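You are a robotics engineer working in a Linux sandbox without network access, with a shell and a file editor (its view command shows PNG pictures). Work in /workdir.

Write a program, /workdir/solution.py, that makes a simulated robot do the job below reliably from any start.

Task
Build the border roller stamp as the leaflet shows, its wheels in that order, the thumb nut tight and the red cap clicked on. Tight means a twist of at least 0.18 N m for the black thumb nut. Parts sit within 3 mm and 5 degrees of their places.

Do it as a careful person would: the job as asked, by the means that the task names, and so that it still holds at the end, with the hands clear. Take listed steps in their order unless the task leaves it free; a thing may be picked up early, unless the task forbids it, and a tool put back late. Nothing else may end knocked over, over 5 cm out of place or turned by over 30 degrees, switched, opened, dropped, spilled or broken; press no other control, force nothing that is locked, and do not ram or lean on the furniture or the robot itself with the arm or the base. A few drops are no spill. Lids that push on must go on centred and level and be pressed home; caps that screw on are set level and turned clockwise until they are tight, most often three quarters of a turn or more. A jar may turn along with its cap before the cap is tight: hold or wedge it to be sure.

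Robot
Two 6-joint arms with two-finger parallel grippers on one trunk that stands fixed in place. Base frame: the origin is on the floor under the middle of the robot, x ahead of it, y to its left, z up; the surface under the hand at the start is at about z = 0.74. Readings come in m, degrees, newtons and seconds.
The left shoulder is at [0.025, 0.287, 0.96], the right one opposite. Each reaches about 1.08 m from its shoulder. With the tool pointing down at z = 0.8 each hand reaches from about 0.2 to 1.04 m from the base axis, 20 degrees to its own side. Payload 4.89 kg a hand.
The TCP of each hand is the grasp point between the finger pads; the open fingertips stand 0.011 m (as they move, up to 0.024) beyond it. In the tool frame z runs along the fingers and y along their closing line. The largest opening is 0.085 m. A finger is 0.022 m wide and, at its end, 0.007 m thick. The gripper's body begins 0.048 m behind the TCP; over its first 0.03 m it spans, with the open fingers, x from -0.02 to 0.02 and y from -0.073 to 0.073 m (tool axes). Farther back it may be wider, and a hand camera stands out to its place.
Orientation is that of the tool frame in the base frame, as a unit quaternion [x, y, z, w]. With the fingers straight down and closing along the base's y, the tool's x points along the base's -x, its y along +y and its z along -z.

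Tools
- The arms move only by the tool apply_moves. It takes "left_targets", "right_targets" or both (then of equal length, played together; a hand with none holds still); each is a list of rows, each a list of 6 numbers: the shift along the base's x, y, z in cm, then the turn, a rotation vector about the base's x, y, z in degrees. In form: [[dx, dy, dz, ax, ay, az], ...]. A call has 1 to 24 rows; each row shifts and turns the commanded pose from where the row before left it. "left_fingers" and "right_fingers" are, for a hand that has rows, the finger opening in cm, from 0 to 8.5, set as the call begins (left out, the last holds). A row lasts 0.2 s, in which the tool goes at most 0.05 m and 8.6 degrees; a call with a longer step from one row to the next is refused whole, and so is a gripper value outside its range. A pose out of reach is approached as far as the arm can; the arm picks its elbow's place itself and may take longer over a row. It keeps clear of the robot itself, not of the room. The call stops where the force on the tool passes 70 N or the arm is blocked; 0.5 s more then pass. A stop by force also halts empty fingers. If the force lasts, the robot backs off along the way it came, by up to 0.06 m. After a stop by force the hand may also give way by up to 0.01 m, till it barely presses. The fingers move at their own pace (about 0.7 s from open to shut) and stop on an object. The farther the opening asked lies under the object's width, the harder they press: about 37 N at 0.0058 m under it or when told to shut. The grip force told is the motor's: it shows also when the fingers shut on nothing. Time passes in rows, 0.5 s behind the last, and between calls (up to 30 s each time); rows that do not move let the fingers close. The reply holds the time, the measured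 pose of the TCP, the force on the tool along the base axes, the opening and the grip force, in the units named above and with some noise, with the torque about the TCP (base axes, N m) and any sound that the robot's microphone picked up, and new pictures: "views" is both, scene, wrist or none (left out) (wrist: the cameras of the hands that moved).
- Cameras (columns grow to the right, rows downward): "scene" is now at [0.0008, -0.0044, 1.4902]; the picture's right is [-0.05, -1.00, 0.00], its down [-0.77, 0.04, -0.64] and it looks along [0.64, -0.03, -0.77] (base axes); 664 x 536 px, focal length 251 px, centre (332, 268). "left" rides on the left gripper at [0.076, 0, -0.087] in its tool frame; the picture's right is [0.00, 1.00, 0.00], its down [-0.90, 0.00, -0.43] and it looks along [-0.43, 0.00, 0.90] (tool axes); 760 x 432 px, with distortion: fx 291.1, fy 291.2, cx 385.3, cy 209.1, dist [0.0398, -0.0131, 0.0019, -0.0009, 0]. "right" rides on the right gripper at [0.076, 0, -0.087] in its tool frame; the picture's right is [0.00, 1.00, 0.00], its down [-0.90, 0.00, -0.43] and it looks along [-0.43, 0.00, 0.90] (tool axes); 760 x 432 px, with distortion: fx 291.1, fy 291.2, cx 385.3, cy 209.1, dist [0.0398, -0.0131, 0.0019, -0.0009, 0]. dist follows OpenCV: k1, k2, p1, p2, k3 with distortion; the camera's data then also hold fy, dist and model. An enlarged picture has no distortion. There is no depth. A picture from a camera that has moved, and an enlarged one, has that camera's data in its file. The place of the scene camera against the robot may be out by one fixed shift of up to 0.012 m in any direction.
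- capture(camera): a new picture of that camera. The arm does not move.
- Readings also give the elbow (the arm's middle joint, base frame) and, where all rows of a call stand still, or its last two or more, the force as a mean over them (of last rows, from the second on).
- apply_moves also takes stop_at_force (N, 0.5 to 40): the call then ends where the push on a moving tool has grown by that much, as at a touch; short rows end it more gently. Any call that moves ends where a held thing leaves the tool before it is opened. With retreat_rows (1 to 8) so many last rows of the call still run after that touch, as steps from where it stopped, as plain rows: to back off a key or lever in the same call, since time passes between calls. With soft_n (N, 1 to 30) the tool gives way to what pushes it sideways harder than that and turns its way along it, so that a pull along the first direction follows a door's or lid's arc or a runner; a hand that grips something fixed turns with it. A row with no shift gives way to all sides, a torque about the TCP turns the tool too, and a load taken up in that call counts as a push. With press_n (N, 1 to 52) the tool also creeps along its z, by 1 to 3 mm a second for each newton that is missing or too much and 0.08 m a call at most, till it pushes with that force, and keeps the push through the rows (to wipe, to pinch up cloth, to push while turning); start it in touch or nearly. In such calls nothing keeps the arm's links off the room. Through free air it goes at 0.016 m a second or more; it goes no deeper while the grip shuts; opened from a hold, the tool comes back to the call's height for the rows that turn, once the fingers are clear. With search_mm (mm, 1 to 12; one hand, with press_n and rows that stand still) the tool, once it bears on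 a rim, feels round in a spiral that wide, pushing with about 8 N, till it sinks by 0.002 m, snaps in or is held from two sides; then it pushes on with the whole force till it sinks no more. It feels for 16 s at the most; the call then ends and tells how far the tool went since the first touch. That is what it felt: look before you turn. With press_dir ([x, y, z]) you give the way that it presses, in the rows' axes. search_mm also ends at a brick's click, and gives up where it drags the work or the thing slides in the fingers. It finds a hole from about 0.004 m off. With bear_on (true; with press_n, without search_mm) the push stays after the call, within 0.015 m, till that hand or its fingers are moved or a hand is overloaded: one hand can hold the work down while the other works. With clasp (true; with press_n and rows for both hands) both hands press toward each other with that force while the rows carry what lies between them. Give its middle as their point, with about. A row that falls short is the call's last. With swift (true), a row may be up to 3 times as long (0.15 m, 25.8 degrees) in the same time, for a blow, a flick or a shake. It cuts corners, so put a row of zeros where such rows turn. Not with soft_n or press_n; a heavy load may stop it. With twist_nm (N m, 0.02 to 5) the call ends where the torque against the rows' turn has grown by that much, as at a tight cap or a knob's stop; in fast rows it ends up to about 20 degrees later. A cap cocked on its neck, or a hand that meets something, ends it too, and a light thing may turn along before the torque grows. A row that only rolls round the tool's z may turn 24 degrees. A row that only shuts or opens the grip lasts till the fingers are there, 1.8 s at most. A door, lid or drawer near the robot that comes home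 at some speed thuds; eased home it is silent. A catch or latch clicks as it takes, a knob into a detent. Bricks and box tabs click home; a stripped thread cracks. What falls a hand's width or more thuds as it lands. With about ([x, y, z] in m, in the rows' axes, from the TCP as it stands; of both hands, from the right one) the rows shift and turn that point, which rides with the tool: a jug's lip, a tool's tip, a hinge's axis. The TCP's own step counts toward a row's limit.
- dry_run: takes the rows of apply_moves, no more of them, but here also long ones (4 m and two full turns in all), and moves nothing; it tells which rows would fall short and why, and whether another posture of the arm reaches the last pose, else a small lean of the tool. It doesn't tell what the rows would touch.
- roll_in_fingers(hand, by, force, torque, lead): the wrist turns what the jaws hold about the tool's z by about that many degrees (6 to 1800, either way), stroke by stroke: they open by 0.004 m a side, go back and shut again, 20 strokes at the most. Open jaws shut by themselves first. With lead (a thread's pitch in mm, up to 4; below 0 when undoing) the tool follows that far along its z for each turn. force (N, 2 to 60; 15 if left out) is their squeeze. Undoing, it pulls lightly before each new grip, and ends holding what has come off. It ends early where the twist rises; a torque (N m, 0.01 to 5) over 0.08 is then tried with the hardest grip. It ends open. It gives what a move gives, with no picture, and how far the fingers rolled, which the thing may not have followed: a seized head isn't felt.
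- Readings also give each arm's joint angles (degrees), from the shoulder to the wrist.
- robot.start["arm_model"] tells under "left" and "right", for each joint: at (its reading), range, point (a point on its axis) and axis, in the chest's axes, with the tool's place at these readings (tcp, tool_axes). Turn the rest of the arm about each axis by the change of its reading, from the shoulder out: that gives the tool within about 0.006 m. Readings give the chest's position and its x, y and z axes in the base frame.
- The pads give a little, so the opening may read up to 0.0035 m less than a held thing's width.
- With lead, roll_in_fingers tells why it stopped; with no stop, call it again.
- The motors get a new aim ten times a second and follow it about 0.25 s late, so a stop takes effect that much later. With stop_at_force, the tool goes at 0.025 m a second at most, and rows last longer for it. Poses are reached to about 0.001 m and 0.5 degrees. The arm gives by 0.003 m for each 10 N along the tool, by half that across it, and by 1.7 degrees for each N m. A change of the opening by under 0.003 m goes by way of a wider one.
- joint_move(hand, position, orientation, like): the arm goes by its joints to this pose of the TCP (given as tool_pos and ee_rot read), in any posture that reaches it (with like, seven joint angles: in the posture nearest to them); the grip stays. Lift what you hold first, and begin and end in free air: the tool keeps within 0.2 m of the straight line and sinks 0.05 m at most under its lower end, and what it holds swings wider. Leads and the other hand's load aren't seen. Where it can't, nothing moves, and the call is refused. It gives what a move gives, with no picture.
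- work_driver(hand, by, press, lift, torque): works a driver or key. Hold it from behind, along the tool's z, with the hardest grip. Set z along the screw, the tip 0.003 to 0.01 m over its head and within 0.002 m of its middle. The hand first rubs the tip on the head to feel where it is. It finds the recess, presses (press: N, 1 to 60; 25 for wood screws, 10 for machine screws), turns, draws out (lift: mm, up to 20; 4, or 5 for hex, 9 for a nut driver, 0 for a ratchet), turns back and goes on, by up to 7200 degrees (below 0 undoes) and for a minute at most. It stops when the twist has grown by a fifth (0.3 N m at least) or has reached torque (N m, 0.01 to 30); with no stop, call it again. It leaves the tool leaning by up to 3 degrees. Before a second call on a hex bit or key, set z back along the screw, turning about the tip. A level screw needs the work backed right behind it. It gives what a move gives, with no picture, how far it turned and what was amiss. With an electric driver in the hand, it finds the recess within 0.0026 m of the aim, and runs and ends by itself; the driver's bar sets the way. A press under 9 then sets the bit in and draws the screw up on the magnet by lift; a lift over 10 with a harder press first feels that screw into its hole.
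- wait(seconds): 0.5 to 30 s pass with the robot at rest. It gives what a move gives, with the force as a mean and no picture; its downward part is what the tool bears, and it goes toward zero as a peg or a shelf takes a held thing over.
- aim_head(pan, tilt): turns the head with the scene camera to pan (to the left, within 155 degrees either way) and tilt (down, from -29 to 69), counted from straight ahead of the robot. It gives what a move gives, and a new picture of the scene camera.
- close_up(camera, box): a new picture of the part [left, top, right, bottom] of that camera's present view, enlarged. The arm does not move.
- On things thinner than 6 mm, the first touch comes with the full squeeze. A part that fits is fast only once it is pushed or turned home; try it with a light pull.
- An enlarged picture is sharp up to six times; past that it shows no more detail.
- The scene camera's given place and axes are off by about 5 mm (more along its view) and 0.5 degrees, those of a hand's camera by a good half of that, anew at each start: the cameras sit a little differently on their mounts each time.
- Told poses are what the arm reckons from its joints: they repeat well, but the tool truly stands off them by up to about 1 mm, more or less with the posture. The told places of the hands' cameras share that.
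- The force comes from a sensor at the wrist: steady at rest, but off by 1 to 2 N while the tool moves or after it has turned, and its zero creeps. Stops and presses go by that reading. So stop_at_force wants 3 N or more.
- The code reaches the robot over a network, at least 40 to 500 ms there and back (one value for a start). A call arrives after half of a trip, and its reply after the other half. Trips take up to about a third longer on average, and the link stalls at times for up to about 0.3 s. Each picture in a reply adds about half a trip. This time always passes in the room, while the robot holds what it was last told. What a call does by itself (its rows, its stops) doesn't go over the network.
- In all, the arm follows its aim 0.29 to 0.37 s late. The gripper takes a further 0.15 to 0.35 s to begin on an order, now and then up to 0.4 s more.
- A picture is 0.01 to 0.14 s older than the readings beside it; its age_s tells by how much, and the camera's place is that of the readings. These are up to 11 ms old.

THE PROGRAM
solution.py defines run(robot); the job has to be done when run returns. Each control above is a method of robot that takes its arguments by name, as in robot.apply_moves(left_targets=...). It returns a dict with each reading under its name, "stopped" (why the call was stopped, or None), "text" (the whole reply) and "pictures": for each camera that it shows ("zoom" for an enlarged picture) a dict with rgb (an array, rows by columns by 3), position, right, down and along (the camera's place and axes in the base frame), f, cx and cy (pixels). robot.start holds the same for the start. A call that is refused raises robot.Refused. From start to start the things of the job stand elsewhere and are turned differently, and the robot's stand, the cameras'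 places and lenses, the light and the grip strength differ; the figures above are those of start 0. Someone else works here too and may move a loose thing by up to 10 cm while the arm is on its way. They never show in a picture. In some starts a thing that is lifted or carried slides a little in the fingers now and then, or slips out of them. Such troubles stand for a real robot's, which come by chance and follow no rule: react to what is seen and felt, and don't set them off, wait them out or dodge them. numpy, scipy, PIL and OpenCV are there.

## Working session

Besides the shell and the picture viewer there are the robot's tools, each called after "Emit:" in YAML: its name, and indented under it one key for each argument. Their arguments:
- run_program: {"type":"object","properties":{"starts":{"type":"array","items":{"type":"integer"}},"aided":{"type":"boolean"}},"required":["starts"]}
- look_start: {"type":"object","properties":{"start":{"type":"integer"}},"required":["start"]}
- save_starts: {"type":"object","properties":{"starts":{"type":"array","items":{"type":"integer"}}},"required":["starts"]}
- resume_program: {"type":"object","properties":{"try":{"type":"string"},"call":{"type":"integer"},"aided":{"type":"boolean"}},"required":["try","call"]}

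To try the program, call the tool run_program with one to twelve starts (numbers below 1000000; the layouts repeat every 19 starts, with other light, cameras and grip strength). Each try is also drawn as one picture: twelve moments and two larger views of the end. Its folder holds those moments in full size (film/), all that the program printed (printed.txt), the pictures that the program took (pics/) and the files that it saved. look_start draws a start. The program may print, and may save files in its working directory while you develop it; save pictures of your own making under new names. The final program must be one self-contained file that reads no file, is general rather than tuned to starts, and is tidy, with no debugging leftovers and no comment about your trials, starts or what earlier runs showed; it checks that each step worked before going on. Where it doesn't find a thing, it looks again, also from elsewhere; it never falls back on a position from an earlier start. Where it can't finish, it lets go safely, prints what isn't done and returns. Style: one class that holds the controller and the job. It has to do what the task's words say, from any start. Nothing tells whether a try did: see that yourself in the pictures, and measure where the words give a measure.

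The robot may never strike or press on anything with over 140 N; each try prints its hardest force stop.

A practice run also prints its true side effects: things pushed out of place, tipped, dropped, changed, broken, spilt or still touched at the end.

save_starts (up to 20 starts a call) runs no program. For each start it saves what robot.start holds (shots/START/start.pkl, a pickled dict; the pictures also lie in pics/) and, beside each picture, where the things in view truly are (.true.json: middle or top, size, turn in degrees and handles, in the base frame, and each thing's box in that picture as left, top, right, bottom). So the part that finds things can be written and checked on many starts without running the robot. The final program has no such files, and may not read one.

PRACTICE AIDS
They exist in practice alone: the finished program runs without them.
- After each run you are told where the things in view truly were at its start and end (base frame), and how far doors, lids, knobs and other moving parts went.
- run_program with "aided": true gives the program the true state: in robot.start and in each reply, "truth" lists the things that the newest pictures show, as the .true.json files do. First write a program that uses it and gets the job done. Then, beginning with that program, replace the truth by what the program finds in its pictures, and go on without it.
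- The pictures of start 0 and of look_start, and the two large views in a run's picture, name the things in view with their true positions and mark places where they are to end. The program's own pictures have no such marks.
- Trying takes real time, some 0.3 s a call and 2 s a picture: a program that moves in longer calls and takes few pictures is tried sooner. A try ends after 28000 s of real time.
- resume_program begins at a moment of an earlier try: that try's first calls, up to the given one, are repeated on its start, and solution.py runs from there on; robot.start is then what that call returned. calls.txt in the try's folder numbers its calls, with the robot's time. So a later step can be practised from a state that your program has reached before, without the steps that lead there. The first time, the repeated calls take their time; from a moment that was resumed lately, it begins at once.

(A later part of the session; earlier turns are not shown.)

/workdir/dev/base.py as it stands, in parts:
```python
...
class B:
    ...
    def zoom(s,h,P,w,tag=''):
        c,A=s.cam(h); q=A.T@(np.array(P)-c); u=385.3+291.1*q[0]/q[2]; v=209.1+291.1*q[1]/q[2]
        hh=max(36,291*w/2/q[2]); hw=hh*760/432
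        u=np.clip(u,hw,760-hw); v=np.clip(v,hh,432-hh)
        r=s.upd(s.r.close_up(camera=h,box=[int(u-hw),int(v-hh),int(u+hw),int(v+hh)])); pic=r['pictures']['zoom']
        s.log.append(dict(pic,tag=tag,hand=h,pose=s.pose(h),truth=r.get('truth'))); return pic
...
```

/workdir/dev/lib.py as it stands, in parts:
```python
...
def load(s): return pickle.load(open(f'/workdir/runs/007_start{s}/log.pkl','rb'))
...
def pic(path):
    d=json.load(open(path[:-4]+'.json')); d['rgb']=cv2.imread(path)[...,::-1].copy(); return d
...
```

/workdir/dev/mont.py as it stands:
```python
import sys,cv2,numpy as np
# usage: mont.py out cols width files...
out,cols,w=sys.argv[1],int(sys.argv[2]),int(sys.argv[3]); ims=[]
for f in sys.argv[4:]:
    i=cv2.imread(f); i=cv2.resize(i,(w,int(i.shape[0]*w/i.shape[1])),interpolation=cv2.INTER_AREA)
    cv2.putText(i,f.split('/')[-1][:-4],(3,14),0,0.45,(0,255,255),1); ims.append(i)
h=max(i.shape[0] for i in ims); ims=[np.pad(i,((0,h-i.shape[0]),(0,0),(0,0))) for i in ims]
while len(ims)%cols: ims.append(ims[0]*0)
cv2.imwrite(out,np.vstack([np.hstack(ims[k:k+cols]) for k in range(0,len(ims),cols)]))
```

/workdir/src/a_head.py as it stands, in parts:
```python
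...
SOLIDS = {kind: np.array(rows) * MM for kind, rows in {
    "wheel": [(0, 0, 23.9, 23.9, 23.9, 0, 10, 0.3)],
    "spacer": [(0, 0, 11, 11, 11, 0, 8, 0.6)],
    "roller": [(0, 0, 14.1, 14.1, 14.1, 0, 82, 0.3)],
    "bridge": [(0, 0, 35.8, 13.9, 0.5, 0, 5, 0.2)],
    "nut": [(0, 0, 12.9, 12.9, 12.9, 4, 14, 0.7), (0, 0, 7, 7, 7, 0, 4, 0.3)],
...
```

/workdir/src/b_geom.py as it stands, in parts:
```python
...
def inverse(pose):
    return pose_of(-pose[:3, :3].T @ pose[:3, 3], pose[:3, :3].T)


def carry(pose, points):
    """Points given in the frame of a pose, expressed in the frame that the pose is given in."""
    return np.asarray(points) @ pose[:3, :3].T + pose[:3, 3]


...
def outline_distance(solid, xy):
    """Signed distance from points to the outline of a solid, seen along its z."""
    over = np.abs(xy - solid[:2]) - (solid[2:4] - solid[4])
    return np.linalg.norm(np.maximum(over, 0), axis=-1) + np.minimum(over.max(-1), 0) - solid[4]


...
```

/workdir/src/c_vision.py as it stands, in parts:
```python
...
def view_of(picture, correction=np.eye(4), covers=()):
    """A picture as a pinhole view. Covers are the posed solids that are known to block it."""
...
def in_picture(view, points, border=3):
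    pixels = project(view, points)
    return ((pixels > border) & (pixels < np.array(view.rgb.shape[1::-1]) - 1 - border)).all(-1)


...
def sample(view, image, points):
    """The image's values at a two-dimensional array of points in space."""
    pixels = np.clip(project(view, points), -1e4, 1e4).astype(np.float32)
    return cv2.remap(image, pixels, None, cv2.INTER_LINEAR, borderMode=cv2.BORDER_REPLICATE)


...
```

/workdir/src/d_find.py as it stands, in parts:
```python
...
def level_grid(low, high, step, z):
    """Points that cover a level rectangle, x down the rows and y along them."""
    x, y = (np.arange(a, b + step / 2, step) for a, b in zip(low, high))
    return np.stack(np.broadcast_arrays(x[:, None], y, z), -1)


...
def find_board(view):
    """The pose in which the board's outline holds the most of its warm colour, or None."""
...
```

Emit:
run_program:
  starts: [777518,319961,925549,448328,861636,923198,813798,661894,38012,581698,312013,810007]
  aided: false

```text
start 777518: the program ran to its end; ended at 1042 s after 438 calls; force stops 0; side effects: none; picture: runs/018_start777518/film.png
truly, at the start (base frame, m): roller stamp frame middle [0.505, -0.258, 0.8], turned -38.0 degrees; green stamp wheel middle [0.622, 0.195, 0.754], turned -32.0 degrees; white spacer ring middle [0.758, -0.083, 0.753], turned -173.0 degrees; pink stamp wheel middle [0.784, 0.26, 0.754], turned 173.0 degrees; white spacer ring middle [0.742, -0.044, 0.753], turned 22.0 degrees; yellow stamp wheel middle [0.667, -0.099, 0.754], turned -160.0 degrees; white spacer ring middle [0.681, -0.206, 0.753], turned -4.0 degrees; purple stamp wheel middle [0.864, 0.249, 0.751], turned -106.0 degrees; white spacer ring middle [0.748, -0.157, 0.753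], turned -162.0 degrees; orange stamp wheel middle [0.563, -0.114, 0.754], turned -58.0 degrees; black ink roller middle [0.585, 0.106, 0.79], turned 169.0 degrees; steel bridge plate middle [0.774, -0.282, 0.759], turned -89.0 degrees; black thumb nut middle [0.671, -0.014, 0.756], turned 101.0 degrees; red axle cap middle [0.604, -0.021, 0.754], turned -150.0 degrees; roller project board middle [0.699, -0.069, 0.748], turned -89.0 degrees
truly, at the end (base frame, m): roller stamp frame middle [0.576, -0.276, 0.802], turned -92.0 degrees; green stamp wheel middle [0.578, -0.195, 0.759], turned 53.0 degrees; pink stamp wheel middle [0.578, -0.195, 0.777], turned -101.0 degrees; yellow stamp wheel middle [0.578, -0.195, 0.794], turned -165.0 degrees; purple stamp wheel middle [0.578, -0.195, 0.812], turned -49.0 degrees; orange stamp wheel middle [0.578, -0.195, 0.83], turned -60.0 degrees; black ink roller middle [0.577, -0.235, 0.795], turned -156.0 degrees; steel bridge plate middle [0.577, -0.215, 0.84], turned -92.0 degrees; black thumb nut middle [0.578, -0.195, 0.849], turned 52.0 degrees; red axle cap middle [0.577, -0.235, 0.848], turned -63.0 degrees
Trying again: the spacer has moved.
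Trying again: the roller slipped out of the fingers.
The stamp is built and the thumb nut is tight. The cap clicked on.

start 319961: the program ran to its end; ended at 1020 s after 440 calls; force stops 0; side effects: none; picture: runs/018_start319961/film.png
truly, at the start (base frame, m): roller stamp frame middle [0.755, 0.028, 0.802], turned -89.0 degrees; green stamp wheel middle [0.414, 0.078, 0.745], turned -28.0 degrees; white spacer ring middle [0.708, -0.316, 0.753], turned 58.0 degrees; pink stamp wheel middle [0.707, 0.307, 0.754], turned -8.0 degrees; white spacer ring middle [0.664, -0.024, 0.753], turned -168.0 degrees; yellow stamp wheel middle [0.61, 0.065, 0.754], turned -166.0 degrees; white spacer ring middle [0.538, -0.02, 0.744], turned -146.0 degrees; purple stamp wheel middle [0.709, 0.408, 0.745], turned -60.0 degrees; white spacer ring middle [0.454, -0.22, 0.744], turned -147.0 degrees; orange stamp wheel middle [0.755, -0.128, 0.754], turned 46.0 degrees; black ink roller middle [0.775, 0.261, 0.79], turned 32.0 degrees; steel bridge plate middle [0.78, -0.23, 0.759], turned -90.0 degrees; black thumb nut middle [0.883, -0.286, 0.753], turned -94.0 degrees; red axle cap middle [0.686, -0.363, 0.745], turned -162.0 degrees; roller project board middle [0.71, -0.015, 0.748], turned -90.0 degrees
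truly, at the end (base frame, m): roller stamp frame middle [0.749, 0.025, 0.802], turned -75.0 degrees; green stamp wheel middle [0.728, 0.103, 0.759], turned 11.0 degrees; pink stamp wheel middle [0.728, 0.103, 0.777], turned -86.0 degrees; yellow stamp wheel middle [0.728, 0.103, 0.794], turned -169.0 degrees; purple stamp wheel middle [0.728, 0.103, 0.812], turned -66.0 degrees; orange stamp wheel middle [0.728, 0.103, 0.83], turned 46.0 degrees; black ink roller middle [0.738, 0.065, 0.795], turned -44.0 degrees; steel bridge plate middle [0.733, 0.084, 0.84], turned -75.0 degrees; black thumb nut middle [0.728, 0.103, 0.849], turned -98.0 degrees; red axle cap middle [0.738, 0.065, 0.848], turned -149.0 degrees
Trying again: the green wheel has moved.
Trying again: the bridge slipped out of the fingers.
Trying again: the nut must be gripped anew.
Trying again: the nut must be gripped anew.
Trying again: the nut must be gripped anew.
The stamp is built and the thumb nut is tight. The cap clicked on.

start 925549: the program ran to its end; ended at 972 s after 419 calls; force stops 0; side effects: none; picture: runs/018_start925549/film.png
truly, at the start (base frame, m): roller stamp frame middle [0.635, 0.137, 0.802], turned -175.0 degrees; green stamp wheel middle [0.53, 0.003, 0.745], turned -155.0 degrees; white spacer ring middle [0.522, -0.12, 0.744], turned -66.0 degrees; pink stamp wheel middle [0.626, -0.142, 0.754], turned -65.0 degrees; white spacer ring middle [0.733, -0.116, 0.753], turned 34.0 degrees; yellow stamp wheel middle [0.779, 0.331, 0.745], turned -20.0 degrees; white spacer ring middle [0.657, -0.071, 0.753], turned 6.0 degrees; purple stamp wheel middle [0.716, 0.058, 0.754], turned -101.0 degrees; white spacer ring middle [0.902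, -0.078, 0.753], turned -156.0 degrees; orange stamp wheel middle [0.738, 0.232, 0.754], turned -180.0 degrees; black ink roller middle [0.775, -0.045, 0.79], turned -157.0 degrees; steel bridge plate middle [0.83, -0.28, 0.759], turned -90.0 degrees; black thumb nut middle [0.773, -0.27, 0.756], turned -142.0 degrees; red axle cap middle [0.753, -0.006, 0.754], turned -173.0 degrees; roller project board middle [0.76, -0.065, 0.748], turned -90.0 degrees
truly, at the end (base frame, m): roller stamp frame middle [0.651, 0.071, 0.802], turned -109.0 degrees; green stamp wheel middle [0.677, 0.148, 0.759], turned -162.0 degrees; pink stamp wheel middle [0.677, 0.148, 0.777], turned 6.0 degrees; yellow stamp wheel middle [0.677, 0.147, 0.794], turned 52.0 degrees; purple stamp wheel middle [0.677, 0.148, 0.812], turned -105.0 degrees; orange stamp wheel middle [0.677, 0.147, 0.83], turned -108.0 degrees; black ink roller middle [0.664, 0.11, 0.795], turned -160.0 degrees; steel bridge plate middle [0.671, 0.129, 0.84], turned -109.0 degrees; black thumb nut middle [0.677, 0.148, 0.849], turned -169.0 degrees; red axle cap middle [0.664, 0.11, 0.848], turned -87.0 degrees
Trying again: the spacer must be gripped anew.
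The stamp is built and the thumb nut is tight. The cap clicked on.

start 448328: the program ran to its end; ended at 803 s after 395 calls; force stops 0; side effects: none; picture: runs/018_start448328/film.png
truly, at the start (base frame, m): roller stamp frame middle [0.64, -0.087, 0.802], turned -90.0 degrees; green stamp wheel middle [0.709, -0.049, 0.754], turned -69.0 degrees; white spacer ring middle [0.529, -0.106, 0.753], turned 156.0 degrees; pink stamp wheel middle [0.531, 0.139, 0.754], turned -66.0 degrees; white spacer ring middle [0.744, -0.112, 0.753], turned 93.0 degrees; yellow stamp wheel middle [0.679, 0.12, 0.754], turned -165.0 degrees; white spacer ring middle [0.636, 0.047, 0.753], turned -20.0 degrees; purple stamp wheel middle [0.536, -0.013, 0.754], turned -54.0 degrees; white spacer ring middle [0.771, -0.207, 0.753], turned 20.0 degrees; orange stamp wheel middle [0.608, 0.335, 0.745], turned 162.0 degrees; black ink roller middle [0.815, 0.317, 0.781], turned 102.0 degrees; steel bridge plate middle [0.73, -0.28, 0.759], turned -90.0 degrees; black thumb nut middle [0.785, -0.325, 0.756], turned -86.0 degrees; roller project board middle [0.66, -0.065, 0.748], turned -90.0 degrees; roller stamp leaflet middle [0.935, -0.065, 0.873], turned -90.0 degrees
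truly, at the end (base frame, m): roller stamp frame middle [0.642, -0.091, 0.802], turned -90.0 degrees; green stamp wheel middle [0.643, -0.01, 0.759], turned -97.0 degrees; pink stamp wheel middle [0.642, -0.01, 0.777], turned -157.0 degrees; yellow stamp wheel middle [0.643, -0.01, 0.794], turned -166.0 degrees; purple stamp wheel middle [0.643, -0.01, 0.812], turned -54.0 degrees; orange stamp wheel middle [0.642, -0.01, 0.83], turned -109.0 degrees; black ink roller middle [0.643, -0.05, 0.795], turned 101.0 degrees; steel bridge plate middle [0.642, -0.03, 0.84], turned -89.0 degrees; black thumb nut middle [0.642, -0.01, 0.849], turned -132.0 degrees; red axle cap middle [0.642, -0.05, 0.848], turned -46.0 degrees
The stamp is built and the thumb nut is tight. The cap clicked on.

start 861636: the program ran to its end; ended at 775 s after 352 calls; force stops 0; side effects: none; picture: runs/018_start861636/film.png
truly, at the start (base frame, m): roller stamp frame middle [0.678, -0.032, 0.802], turned 106.0 degrees; green stamp wheel middle [0.536, 0.029, 0.745], turned 41.0 degrees; white spacer ring middle [0.596, -0.098, 0.751], turned 109.0 degrees; pink stamp wheel middle [0.847, -0.03, 0.754], turned 6.0 degrees; white spacer ring middle [0.905, -0.184, 0.753], turned 8.0 degrees; yellow stamp wheel middle [0.902, 0.194, 0.754], turned -77.0 degrees; white spacer ring middle [0.619, -0.359, 0.753], turned 23.0 degrees; purple stamp wheel middle [0.708, 0.165, 0.754], turned 95.0 degrees; white spacer ring middle [0.699, -0.202, 0.753], turned -84.0 degrees; orange stamp wheel middle [0.503, 0.148, 0.745], turned -131.0 degrees; black ink roller middle [0.734, 0.229, 0.79], turned -19.0 degrees; steel bridge plate middle [0.83, -0.28, 0.759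], turned -90.0 degrees; black thumb nut middle [0.816, -0.126, 0.756], turned -17.0 degrees; red axle cap middle [0.839, -0.079, 0.754], turned -95.0 degrees; roller project board middle [0.76, -0.065, 0.748], turned -90.0 degrees
truly, at the end (base frame, m): roller stamp frame middle [0.679, -0.035, 0.802], turned 102.0 degrees; green stamp wheel middle [0.696, -0.114, 0.759], turned -40.0 degrees; pink stamp wheel middle [0.696, -0.114, 0.777], turned 5.0 degrees; yellow stamp wheel middle [0.696, -0.114, 0.794], turned -153.0 degrees; purple stamp wheel middle [0.696, -0.114, 0.812], turned 5.0 degrees; orange stamp wheel middle [0.696, -0.115, 0.83], turned -130.0 degrees; black ink roller middle [0.688, -0.075, 0.795], turned -21.0 degrees; steel bridge plate middle [0.692, -0.095, 0.84], turned -78.0 degrees; black thumb nut middle [0.696, -0.114, 0.849], turned -51.0 degrees; red axle cap middle [0.688, -0.075, 0.848], turned -100.0 degrees
The stamp is built and the thumb nut is tight. The cap clicked on.

start 923198: the program ran to its end; ended at 963 s after 427 calls; force stops 0; side effects: none; picture: runs/018_start923198/film.png
truly, at the start (base frame, m): roller stamp frame middle [0.584, -0.101, 0.802], turned -61.0 degrees; green stamp wheel middle [0.488, 0.126, 0.751], turned -5.0 degrees; white spacer ring middle [0.496, -0.387, 0.75], turned 69.0 degrees; pink stamp wheel middle [0.552, 0.29, 0.751], turned 61.0 degrees; white spacer ring middle [0.72, -0.149, 0.753], turned 31.0 degrees; yellow stamp wheel middle [0.665, 0.049, 0.754], turned 165.0 degrees; white spacer ring middle [0.432, -0.17, 0.744], turned -7.0 degrees; purple stamp wheel middle [0.79, 0.184, 0.754], turned 167.0 degrees; white spacer ring middle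 [0.637, -0.383, 0.753], turned -177.0 degrees; orange stamp wheel middle [0.749, -0.031, 0.754], turned 84.0 degrees; black ink roller middle [0.669, 0.208, 0.79], turned -137.0 degrees; steel bridge plate middle [0.73, -0.28, 0.759], turned -90.0 degrees; black thumb nut middle [0.567, 0.049, 0.756], turned -66.0 degrees; red axle cap middle [0.741, 0.077, 0.754], turned -52.0 degrees; roller project board middle [0.66, -0.065, 0.748], turned -90.0 degrees
truly, at the end (base frame, m): roller stamp frame middle [0.595, -0.095, 0.802], turned -61.0 degrees; green stamp wheel middle [0.555, -0.024, 0.759], turned -45.0 degrees; pink stamp wheel middle [0.555, -0.024, 0.777], turned 97.0 degrees; yellow stamp wheel middle [0.555, -0.024, 0.794], turned 165.0 degrees; purple stamp wheel middle [0.555, -0.024, 0.812], turned 106.0 degrees; orange stamp wheel middle [0.555, -0.024, 0.83], turned 83.0 degrees; black ink roller middle [0.575, -0.059, 0.795], turned 162.0 degrees; steel bridge plate middle [0.564, -0.042, 0.84], turned -60.0 degrees; black thumb nut middle [0.555, -0.024, 0.849], turned -39.0 degrees; red axle cap middle [0.575, -0.059, 0.848], turned 38.0 degrees
Trying again: the spacer slipped out of the fingers.
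Trying again: the spacer must be gripped anew.
Trying again: the bridge slipped out of the fingers.
Trying again: the fingers do not get at the bridge.
The stamp is built and the thumb nut is tight. The cap clicked on.

start 813798: the program ran to its end; ended at 703 s after 198 calls; force stops 0; side effects: none; picture: runs/018_start813798/film.png
truly, at the start (base frame, m): roller stamp frame middle [0.557, 0.004, 0.802], turned 2.0 degrees; green stamp wheel middle [0.742, 0.208, 0.754], turned -113.0 degrees; white spacer ring middle [0.633, -0.301, 0.753], turned -20.0 degrees; pink stamp wheel middle [0.491, 0.085, 0.753], turned -47.0 degrees; white spacer ring middle [0.678, -0.146, 0.753], turned 5.0 degrees; yellow stamp wheel middle [0.759, 0.024, 0.754], turned 53.0 degrees; white spacer ring middle [0.587, -0.374, 0.753], turned -39.0 degrees; purple stamp wheel middle [0.505, 0.22, 0.754], turned 15.0 degrees; white spacer ring middle [0.621, -0.158, 0.753], turned 86.0 degrees; orange stamp wheel middle [0.583, 0.209, 0.754], turned -57.0 degrees; black ink roller middle [0.646, 0.074, 0.79], turned -21.0 degrees; steel bridge plate middle [0.72, -0.286, 0.759], turned -91.0 degrees; black thumb nut middle [0.782, 0.102, 0.756], turned -106.0 degrees; red axle cap middle [0.58, -0.32, 0.754], turned -15.0 degrees; roller project board middle [0.652, -0.07, 0.748], turned -91.0 degrees; roller stamp leaflet middle [0.939, -0.069, 0.873], turned -89.0 degrees
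truly, at the end (base frame, m): roller stamp frame middle [0.572, -0.003, 0.807], turned -60.0 degrees; green stamp wheel middle [0.742, 0.208, 0.754], turned -113.0 degrees; white spacer ring middle [0.633, -0.301, 0.753], turned -20.0 degrees; pink stamp wheel middle [0.492, 0.085, 0.754], turned -46.0 degrees; white spacer ring middle [0.678, -0.146, 0.753], turned 5.0 degrees; yellow stamp wheel middle [0.759, 0.024, 0.754], turned 53.0 degrees; white spacer ring middle [0.587, -0.374, 0.753], turned -39.0 degrees; purple stamp wheel middle [0.505, 0.22, 0.754], turned 15.0 degrees; white spacer ring middle [0.621, -0.158, 0.753], turned 86.0 degrees; orange stamp wheel middle [0.583, 0.209, 0.754], turned -57.0 degrees; black ink roller middle [0.646, 0.074, 0.79], turned -21.0 degrees; steel bridge plate middle [0.72, -0.286, 0.759], turned -91.0 degrees; black thumb nut middle [0.782, 0.102, 0.756], turned -106.0 degrees; red axle cap middle [0.58, -0.32, 0.754], turned -15.0 degrees
Trying again: the frame is not where it was seen.
Trying again: the frame is not where it was seen.
Trying again: the frame is not where it was seen.
Trying again: the frame is not where it was seen.
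Trying again: the frame finds no good place.
Trying again: the frame is not where it was seen.
Trying again: the frame is not where it was seen.
Trying again: the frame is not where it was seen.
Trying again: the frame is not where it was seen.
Stopped, as the frame is not where it was seen. Not fitted: green wheel, spacer, pink wheel, spacer, yellow wheel, spacer, purple wheel, spacer, orange wheel, roller, bridge, nut, red cap.

start 661894: the program ran to its end; ended at 837 s after 355 calls; force stops 0; side effects: none; picture: runs/018_start661894/film.png
truly, at the start (base frame, m): roller stamp frame middle [0.624, 0.11, 0.802], turned 87.0 degrees; green stamp wheel middle [0.709, -0.046, 0.754], turned 163.0 degrees; white spacer ring middle [0.561, 0.071, 0.753], turned -19.0 degrees; pink stamp wheel middle [0.562, -0.138, 0.754], turned -133.0 degrees; white spacer ring middle [0.636, -0.183, 0.753], turned -29.0 degrees; yellow stamp wheel middle [0.48, 0.171, 0.745], turned 164.0 degrees; white spacer ring middle [0.539, -0.201, 0.744], turned 14.0 degrees; purple stamp wheel middle [0.655, 0.339, 0.751], turned -42.0 degrees; white spacer ring middle [0.847, 0.023, 0.753], turned 48.0 degrees; orange stamp wheel middle [0.764, 0.044, 0.754], turned 177.0 degrees; black ink roller middle [0.82, 0.214, 0.79], turned -151.0 degrees; steel bridge plate middle [0.78, -0.23, 0.759], turned -90.0 degrees; black thumb nut middle [0.679, 0.188, 0.756], turned 28.0 degrees; red axle cap middle [0.698, -0.285, 0.754], turned 97.0 degrees; roller project board middle [0.71, -0.015, 0.748], turned -90.0 degrees
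truly, at the end (base frame, m): roller stamp frame middle [0.624, 0.112, 0.802], turned 87.0 degrees; green stamp wheel middle [0.62, 0.031, 0.759], turned -110.0 degrees; pink stamp wheel middle [0.62, 0.031, 0.777], turned -136.0 degrees; yellow stamp wheel middle [0.62, 0.031, 0.794], turned -110.0 degrees; purple stamp wheel middle [0.62, 0.031, 0.812], turned -46.0 degrees; orange stamp wheel middle [0.619, 0.031, 0.83], turned 174.0 degrees; black ink roller middle [0.622, 0.071, 0.795], turned -64.0 degrees; steel bridge plate middle [0.621, 0.051, 0.84], turned -94.0 degrees; black thumb nut middle [0.62, 0.031, 0.849], turned 84.0 degrees; red axle cap middle [0.622, 0.071, 0.848], turned 95.0 degrees
The stamp is built and the thumb nut is tight. The cap clicked on.

start 38012: the program ran to its end; ended at 844 s after 381 calls; force stops 0; side effects: none; picture: runs/018_start38012/film.png
truly, at the start (base frame, m): roller stamp frame middle [0.56, -0.043, 0.802], turned -107.0 degrees; green stamp wheel middle [0.748, 0.262, 0.754], turned -151.0 degrees; white spacer ring middle [0.648, -0.257, 0.753], turned 46.0 degrees; pink stamp wheel middle [0.641, 0.269, 0.754], turned 39.0 degrees; white spacer ring middle [0.822, -0.234, 0.753], turned -73.0 degrees; yellow stamp wheel middle [0.669, -0.117, 0.754], turned -75.0 degrees; white spacer ring middle [0.572, -0.285, 0.753], turned 13.0 degrees; purple stamp wheel middle [0.56, 0.172, 0.754], turned -177.0 degrees; white spacer ring middle [0.638, -0.191, 0.753], turned -90.0 degrees; orange stamp wheel middle [0.774, -0.059, 0.754], turned 83.0 degrees; black ink roller middle [0.913, 0.22, 0.781], turned 171.0 degrees; steel bridge plate middle [0.78, -0.28, 0.759], turned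 -90.0 degrees; black thumb nut middle [0.813, 0.175, 0.756], turned -93.0 degrees; red axle cap middle [0.832, 0.103, 0.754], turned -87.0 degrees; roller project board middle [0.71, -0.065, 0.748], turned -90.0 degrees
truly, at the end (base frame, m): roller stamp frame middle [0.557, -0.041, 0.802], turned -107.0 degrees; green stamp wheel middle [0.581, 0.037, 0.759], turned -79.0 degrees; pink stamp wheel middle [0.581, 0.037, 0.777], turned 111.0 degrees; yellow stamp wheel middle [0.581, 0.037, 0.794], turned 13.0 degrees; white spacer ring middle [0.581, 0.036, 0.821], turned 85.0 degrees; purple stamp wheel middle [0.581, 0.037, 0.812], turned -104.0 degrees; orange stamp wheel middle [0.581, 0.036, 0.83], turned 81.0 degrees; black ink roller middle [0.569, -0.001, 0.795], turned -115.0 degrees; steel bridge plate middle [0.575, 0.018, 0.84], turned -107.0 degrees; black thumb nut middle [0.581, 0.037, 0.849], turned -67.0 degrees; red axle cap middle [0.569, -0.001, 0.848], turned -89.0 degrees
Trying again: the spacer has moved.
Trying again: the spacer slipped out of the fingers.
The stamp is built and the thumb nut is tight. The cap clicked on.

start 581698: the program ran to its end; ended at 895 s after 418 calls; force stops 0; side effects: none; picture: runs/018_start581698/film.png
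truly, at the start (base frame, m): roller stamp frame middle [0.631, 0.028, 0.802], turned -91.0 degrees; green stamp wheel middle [0.514, 0.115, 0.754], turned -134.0 degrees; white spacer ring middle [0.512, -0.072, 0.753], turned 73.0 degrees; pink stamp wheel middle [0.379, 0.05, 0.745], turned 16.0 degrees; white spacer ring middle [0.628, -0.215, 0.753], turned -109.0 degrees; yellow stamp wheel middle [0.541, 0.266, 0.754], turned -43.0 degrees; white spacer ring middle [0.745, -0.127, 0.753], turned 101.0 degrees; purple stamp wheel middle [0.7, 0.157, 0.754], turned -167.0 degrees; white spacer ring middle [0.494, 0.013, 0.753], turned -38.0 degrees; orange stamp wheel middle [0.452, 0.268, 0.754], turned 132.0 degrees; black ink roller middle [0.732, 0.438, 0.781], turned -165.0 degrees; steel bridge plate middle [0.68, -0.18, 0.759], turned -90.0 degrees; black thumb nut middle [0.573, -0.312, 0.752], turned -137.0 degrees; red axle cap middle [0.587, 0.208, 0.754], turned -172.0 degrees; roller project board middle [0.61, 0.035, 0.748], turned -90.0 degrees; roller stamp leaflet middle [0.892, 0.024, 0.873], turned -89.0 degrees
truly, at the end (base frame, m): roller stamp frame middle [0.636, 0.026, 0.802], turned -97.0 degrees; green stamp wheel middle [0.646, 0.107, 0.759], turned -50.0 degrees; pink stamp wheel middle [0.646, 0.107, 0.777], turned 10.0 degrees; yellow stamp wheel middle [0.646, 0.107, 0.794], turned -52.0 degrees; purple stamp wheel middle [0.646, 0.108, 0.812], turned -86.0 degrees; orange stamp wheel middle [0.646, 0.107, 0.83], turned -144.0 degrees; black ink roller middle [0.641, 0.067, 0.795], turned -171.0 degrees; steel bridge plate middle [0.644, 0.087, 0.84], turned -96.0 degrees; black thumb nut middle [0.646, 0.107, 0.849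], turned 132.0 degrees; red axle cap middle [0.641, 0.067, 0.848], turned -175.0 degrees
Trying again: the spacer slipped out of the fingers.
Trying again: the nut must be gripped anew.
The stamp is built and the thumb nut is tight. The cap clicked on.

start 312013: the program ran to its end; ended at 891 s after 393 calls; force stops 0; side effects: none; picture: runs/018_start312013/film.png
truly, at the start (base frame, m): roller stamp frame middle [0.632, -0.024, 0.802], turned -96.0 degrees; green stamp wheel middle [0.6, 0.258, 0.754], turned 68.0 degrees; white spacer ring middle [0.752, -0.265, 0.753], turned -4.0 degrees; pink stamp wheel middle [0.447, 0.195, 0.753], turned 22.0 degrees; white spacer ring middle [0.479, -0.196, 0.753], turned -21.0 degrees; yellow stamp wheel middle [0.776, 0.266, 0.752], turned 68.0 degrees; white spacer ring middle [0.609, -0.179, 0.753], turned 32.0 degrees; purple stamp wheel middle [0.548, -0.056, 0.754], turned 0.0 degrees; white spacer ring middle [0.533, -0.363, 0.753], turned -51.0 degrees; orange stamp wheel middle [0.561, 0.098, 0.754], turned -180.0 degrees; black ink roller middle [0.473, -0.076, 0.79], turned -56.0 degrees; steel bridge plate middle [0.68, -0.28, 0.759], turned -90.0 degrees; black thumb nut middle [0.555, -0.151, 0.756], turned -178.0 degrees; red axle cap middle [0.538, -0.208, 0.754], turned 3.0 degrees; roller stamp leaflet middle [0.89, -0.092, 0.873], turned -90.0 degrees; roller project board middle [0.61, -0.065, 0.748], turned -90.0 degrees
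truly, at the end (base frame, m): roller stamp frame middle [0.634, -0.032, 0.802], turned -98.0 degrees; green stamp wheel middle [0.645, 0.049, 0.759], turned 149.0 degrees; pink stamp wheel middle [0.646, 0.049, 0.777], turned 77.0 degrees; yellow stamp wheel middle [0.646, 0.049, 0.794], turned 148.0 degrees; purple stamp wheel middle [0.646, 0.049, 0.812], turned 22.0 degrees; orange stamp wheel middle [0.646, 0.049, 0.83], turned 157.0 degrees; black ink roller middle [0.64, 0.009, 0.795], turned -64.0 degrees; steel bridge plate middle [0.643, 0.029, 0.84], turned -98.0 degrees; black thumb nut middle [0.646, 0.049, 0.849], turned 134.0 degrees; red axle cap middle [0.64, 0.009, 0.848], turned 85.0 degrees
The stamp is built and the thumb nut is tight. The cap clicked on.

start 810007: the program ran to its end; ended at 974 s after 431 calls; force stops 0; side effects: none; picture: runs/018_start810007/film.png
truly, at the start (base frame, m): roller stamp frame middle [0.665, 0.07, 0.802], turned 162.0 degrees; green stamp wheel middle [0.758, 0.413, 0.745], turned 80.0 degrees; white spacer ring middle [0.501, 0.071, 0.753], turned -123.0 degrees; pink stamp wheel middle [0.765, 0.244, 0.754], turned -4.0 degrees; white spacer ring middle [0.52, -0.095, 0.753], turned -93.0 degrees; yellow stamp wheel middle [0.523, 0.371, 0.754], turned 60.0 degrees; white spacer ring middle [0.766, -0.261, 0.753], turned -159.0 degrees; purple stamp wheel middle [0.64, 0.449, 0.745], turned -123.0 degrees; white spacer ring middle [0.803, -0.182, 0.753], turned -42.0 degrees; orange stamp wheel middle [0.654, 0.258, 0.754], turned 89.0 degrees; black ink roller middle [0.584, -0.033, 0.79], turned 3.0 degrees; steel bridge plate middle [0.73, -0.18, 0.759], turned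 -90.0 degrees; black thumb nut middle [0.794, -0.136, 0.756], turned -32.0 degrees; red axle cap middle [0.686, -0.191, 0.754], turned 12.0 degrees; roller project board middle [0.66, 0.035, 0.748], turned -90.0 degrees; roller stamp leaflet middle [0.944, 0.045, 0.873], turned -90.0 degrees
truly, at the end (base frame, m): roller stamp frame middle [0.667, 0.07, 0.802], turned 162.0 degrees; green stamp wheel middle [0.745, 0.045, 0.759], turned 4.0 degrees; pink stamp wheel middle [0.745, 0.045, 0.777], turned 164.0 degrees; yellow stamp wheel middle [0.745, 0.045, 0.794], turned 43.0 degrees; purple stamp wheel middle [0.745, 0.044, 0.812], turned -142.0 degrees; orange stamp wheel middle [0.745, 0.045, 0.83], turned 86.0 degrees; black ink roller middle [0.707, 0.057, 0.795], turned 1.0 degrees; steel bridge plate middle [0.726, 0.051, 0.84], turned 162.0 degrees; black thumb nut middle [0.745, 0.045, 0.849], turned -60.0 degrees; red axle cap middle [0.707, 0.057, 0.848], turned 46.0 degrees
Trying again: the pink wheel slipped out of the fingers.
Trying again: the bridge slipped out of the fingers.
Trying again: the bridge slipped out of the fingers.
Trying again: the nut must be gripped anew.
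The stamp is built and the thumb nut is tight. The cap clicked on.
```

```bash
cd /workdir; cp solution.py /tmp/sol018.py; cd runs/018_start813798; ls pics | grep png | tr '\n' ' ' | sed 's/.png//g'; python3 - <<'E'
import json,glob,os
fs=[f for f in sorted(glob.glob('pics/*zoom.png')) if json.load(open(f[:-4]+'.json'))['position'][2]<1.4 and int(f[5:8])>52]
print(fs); os.system('python3 ../../dev/mont.py /tmp/m.jpg 4 480 '+' '.join(fs[:20]))
E
```

```text
000_left 000_right 000_scene 004_scene 005_zoom 006_zoom 007_zoom 008_zoom 009_zoom 010_zoom 011_zoom 014_zoom 016_zoom 019_zoom 021_zoom 024_zoom 026_zoom 029_zoom 033_zoom 035_zoom 038_zoom 040_zoom 043_zoom 045_zoom 048_zoom 050_zoom 053_zoom 055_zoom 058_zoom 060_zoom 063_zoom 065_zoom 068_right 070_zoom 071_zoom 072_zoom 073_zoom 074_zoom 075_zoom 076_zoom 077_zoom 078_zoom 079_zoom 080_zoom 081_zoom 084_zoom 086_zoom 087_zoom 088_zoom 089_zoom 090_zoom 091_zoom 094_zoom 096_zoom 097_zoom 098_zoom 099_zoom 100_zoom 101_zoom 104_zoom 105_left 108_zoom 111_zoom 112_zoom 113_zoom 114_zoom 115_zoom 116_zoom 119_zoom 121_zoom 122_zoom 123_zoom 124_zoom 125_zoom 126_zoom 129_left 132_left 135_zoom 136_left 139_zoom 140_left 144_zoom 154_zoom 155_left 157_zoom 158_left 161_zoom 169_zoom 170_left 172_zoom 173_left 177_zoom 187_zoom 189_zoom 190_zoom 191_zoom 192_zoom 193_zoom 194_zoom 197_zoom 199_zoom 200_zoom 201_zoom 202_zoom 203_zoom 204_zoom 207_zoom 209_zoom 210_zoom 211_zoom 212_zoom 213_zoom 214_zoom 217_zoom 219_zoom 220_zoom 221_zoom 222_zoom 223_zoom 224_zoom 227_zoom ['pics/053_zoom.png', 'pics/055_zoom.png', 'pics/058_zoom.png', 'pics/060_zoom.png', 'pics/063_zoom.png', 'pics/065_zoom.png', 'pics/084_zoom.png', 'pics/094_zoom.png', 'pics/104_zoom.png', 'pics/108_zoom.png', 'pics/119_zoom.png', 'pics/135_zoom.png',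 'pics/139_zoom.png', 'pics/144_zoom.png', 'pics/154_zoom.png', 'pics/157_zoom.png', 'pics/161_zoom.png', 'pics/169_zoom.png', 'pics/172_zoom.png', 'pics/177_zoom.png', 'pics/187_zoom.png', 'pics/197_zoom.png', 'pics/207_zoom.png', 'pics/217_zoom.png', 'pics/227_zoom.png']
```

View /tmp/m.jpg

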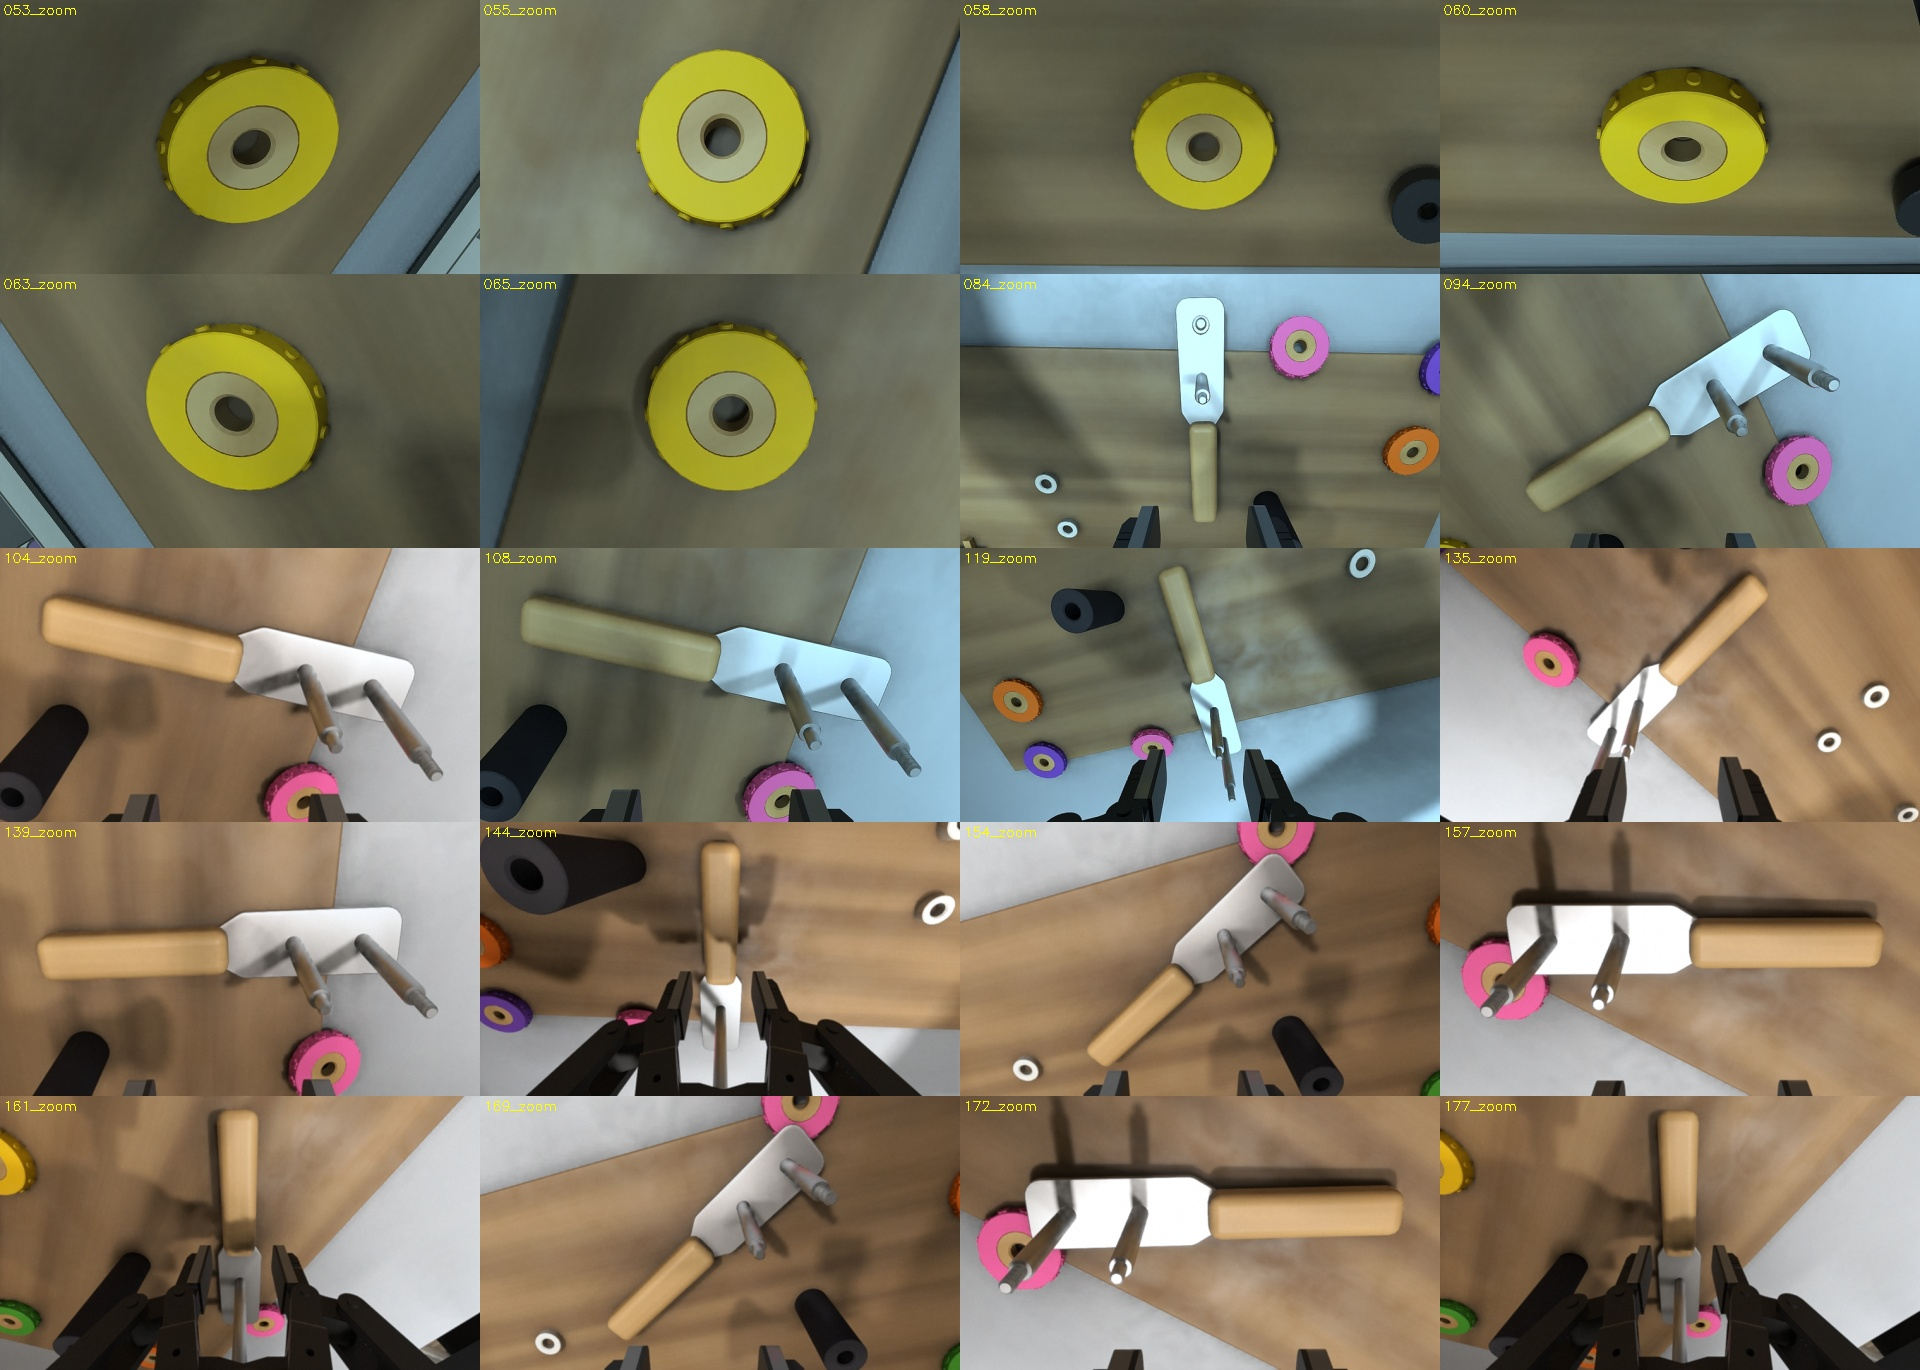

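```bash
cd /workdir; cat > /tmp/t3.py <<'E'
exec(open('dev/lib.py').read())
out=[]
for d in sorted(glob.glob('runs/01[4-8]_start*')):
    f=sorted(glob.glob(d+'/pics/*_scene.png'))
    board=find_board(view_of(pic(f[1]))); row=[]
    g=carry(board,level_grid((-.37,-.58),(.16,.58),.01,0).reshape(-1,3)); g=g[outline_distance(SOLIDS['board'][0],carry(inverse(board),g)[:,:2])>.02]
    for p in (f[1],d+'/pics/000_left.png',d+'/pics/000_right.png'):
        v=view_of(pic(p)); pts=g[in_picture(v,g)]; c=sample(v,v.rgb,pts[None])[0].astype(float); br=c.sum(1); c=c[br>=np.median(br)]; m=np.median(c,0)
        row.append('%4d v%3.0f r%.2f b%.2f clip%.2f'%(len(pts),m[1],m[0]/m[1],m[2]/m[1],(c.max(1)>252).mean()))
    print(d[5:].ljust(16),' | '.join(row))
E
python3 /tmp/t3.py; cd runs/018_start813798; python3 ../../dev/mont.py /tmp/m.jpg 3 520 pics/07[6-9]_zoom.png pics/08[01]_zoom.png
```

```text
014_start1       3817 v212 r1.00 b1.00 clip0.01 | 2231 v189 r1.03 b0.93 clip0.00 |  983 v164 r0.97 b0.99 clip0.00
014_start21      3806 v197 r1.02 b0.99 clip0.00 | 1151 v167 r0.99 b1.00 clip0.06 | 1376 v162 r1.04 b0.98 clip0.00
014_start23      3806 v210 r1.00 b0.99 clip0.01 | 1413 v159 r1.00 b0.97 clip0.00 |  670 v221 r1.01 b0.96 clip0.01
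014_start25      3820 v218 r1.05 b0.97 clip0.00 | 2202 v201 r1.06 b0.96 clip0.00 | 1922 v195 r1.06 b0.94 clip0.00
014_start26      3904 v174 r1.02 b0.96 clip0.00 |  644 v117 r1.03 b0.93 clip0.00 |  644 v153 r1.01 b0.95 clip0.00
014_start8       3806 v203 r1.08 b0.94 clip0.00 | 2006 v213 r1.04 b0.97 clip0.02 |  915 v186 r1.01 b0.96 clip0.02
015_start10      3811 v213 r1.01 b0.96 clip0.00 | 1551 v199 r1.01 b0.94 clip0.00 | 1912 v194 r1.04 b0.96 clip0.00
015_start11      3808 v214 r0.93 b1.07 clip0.14 |  462 v143 r1.02 b0.94 clip0.00 | 1081 v209 r1.00 b1.02 clip0.21
015_start12      3836 v182 r1.04 b0.97 clip0.00 | 1899 v164 r1.07 b0.95 clip0.00 | 1931 v174 r1.01 b0.95 clip0.00
015_start13      3837 v202 r1.01 b0.98 clip0.00 | 1630 v168 r0.99 b1.00 clip0.00 |  519 v180 r1.01 b0.99 clip0.00
015_start14      3806 v174 r1.03 b0.97 clip0.00 | 1143 v105 r1.03 b0.94 clip0.00 |  617 v148 r1.05 b0.95 clip0.00
015_start15      3806 v202 r0.98 b1.01 clip0.00 | 1566 v163 r0.99 b0.97 clip0.00 | 1609 v168 r0.97 b0.99 clip0.00
015_start16      3806 v221 r0.99 b1.00 clip0.12 |  920 v154 r1.07 b0.93 clip0.09 |  680 v171 r1.09 b0.92 clip0.00
015_start17      3806 v193 r1.05 b0.99 clip0.00 |  644 v142 r1.06 b0.93 clip0.01 |  573 v174 r1.05 b0.98 clip0.00
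015_start18      3806 v211 r1.08 b0.96 clip0.17 |  644 v113 r1.08 b0.92 clip0.00 | 1374 v202 r0.96 b1.00 clip0.00
015_start9       3834 v203 r1.00 b1.01 clip0.02 | 1725 v201 r1.02 b0.98 clip0.01 | 1789 v162 r0.99 b1.02 clip0.00
016_start10      3808 v212 r1.02 b0.96 clip0.00 | 1548 v198 r1.01 b0.94 clip0.00 | 1909 v194 r1.03 b0.96 clip0.00
016_start12      3806 v182 r1.04 b0.97 clip0.00 | 1887 v164 r1.07 b0.95 clip0.00 | 1903 v174 r1.01 b0.95 clip0.00
016_start15      3827 v202 r0.98 b1.01 clip0.00 | 1584 v166 r0.99 b0.97 clip0.00 | 1627 v168 r0.98 b0.99 clip0.00
016_start16      3806 v221 r0.99 b1.00 clip0.13 |  920 v154 r1.07 b0.93 clip0.09 |  680 v171 r1.09 b0.92 clip0.00
016_start17      3809 v193 r1.05 b0.99 clip0.00 |  644 v142 r1.06 b0.92 clip0.01 |  573 v174 r1.04 b0.98 clip0.00
016_start26      3806 v174 r1.02 b0.97 clip0.00 |  644 v117 r1.03 b0.94 clip0.00 |  617 v153 r1.02 b0.96 clip0.00
016_start40      3806 v232 r1.00 b0.95 clip0.06 | 1212 v151 r1.07 b0.89 clip0.00 | 1370 v187 r1.02 b0.94 clip0.00
016_start43      3861 v197 r1.02 b0.97 clip0.00 | 2596 v173 r1.03 b0.98 clip0.00 | 1621 v176 r1.03 b0.96 clip0.00
017_start17      3806 v193 r1.05 b0.99 clip0.00 |  644 v142 r1.06 b0.93 clip0.01 |  573 v174 r1.05 b0.98 clip0.00
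017_start60      3806 v219 r1.01 b1.02 clip0.06 |  690 v130 r1.01 b0.92 clip0.00 |  617 v213 r0.98 b1.04 clip0.09
017_start61      3806 v200 r0.97 b1.03 clip0.00 |  980 v128 r1.04 b1.00 clip0.00 |  963 v196 r0.97 b1.03 clip0.00
017_start63      3807 v210 r1.01 b1.00 clip0.00 | 1999 v189 r0.99 b1.00 clip0.00 | 1500 v200 r0.97 b1.02 clip0.00
017_start65      3854 v221 r0.98 b1.02 clip0.12 | 1258 v150 r1.01 b1.01 clip0.01 | 1114 v191 r0.96 b1.05 clip0.01
017_start68      3806 v216 r1.03 b0.97 clip0.00 | 1501 v176 r1.00 b0.99 clip0.10 |  887 v173 r1.01 b0.98 clip0.00
018_start312013  3837 v206 r0.96 b1.00 clip0.00 |  610 v136 r1.03 b0.96 clip0.00 |  508 v182 r1.01 b0.96 clip0.00
018_start319961  3902 v168 r1.01 b0.93 clip0.00 | 1466 v186 r1.01 b0.95 clip0.00 | 1421 v179 r1.01 b0.96 clip0.00
018_start38012   3809 v200 r0.97 b1.00 clip0.00 | 1073 v162 r1.02 b0.97 clip0.26 |  877 v181 r0.98 b1.00 clip0.00
018_start448328  3837 v224 r1.02 b0.96 clip0.13 | 1669 v222 r1.00 b0.97 clip0.00 |  990 v212 r1.04 b0.96 clip0.00
018_start581698  3806 v199 r1.02 b1.03 clip0.00 | 1032 v120 r0.97 b0.99 clip0.00 |  728 v208 r1.04 b1.02 clip0.11
018_start661894  3814 v247 r1.01 b0.95 clip0.42 |  809 v138 r1.00 b0.92 clip0.00 | 2050 v218 r1.01 b0.95 clip0.04
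018_start777518  3806 v231 r0.99 b0.95 clip0.11 | 1607 v201 r1.06 b0.93 clip0.37 |  979 v193 r1.04 b0.92 clip0.06
018_start810007  3806 v208 r0.99 b1.00 clip0.00 | 1433 v157 r1.04 b0.95 clip0.00 |  658 v161 r1.01 b0.98 clip0.00
018_start813798  3806 v210 r1.02 b0.98 clip0.00 |  691 v187 r1.02 b0.99 clip0.00 |  877 v203 r0.78 b1.12 clip0.13
018_start861636  3806 v193 r0.96 b1.03 clip0.00 | 2720 v175 r0.93 b1.09 clip0.03 | 2990 v198 r0.98 b1.07 clip0.01
018_start923198  3806 v174 r0.95 b1.02 clip0.00 |  690 v146 r1.01 b0.99 clip0.00 |  883 v182 r0.93 b1.05 clip0.00
018_start925549  3806 v230 r1.04 b0.98 clip0.18 | 2321 v223 r1.07 b0.96 clip0.11 | 1723 v179 r1.03 b1.00 clip0.00
```

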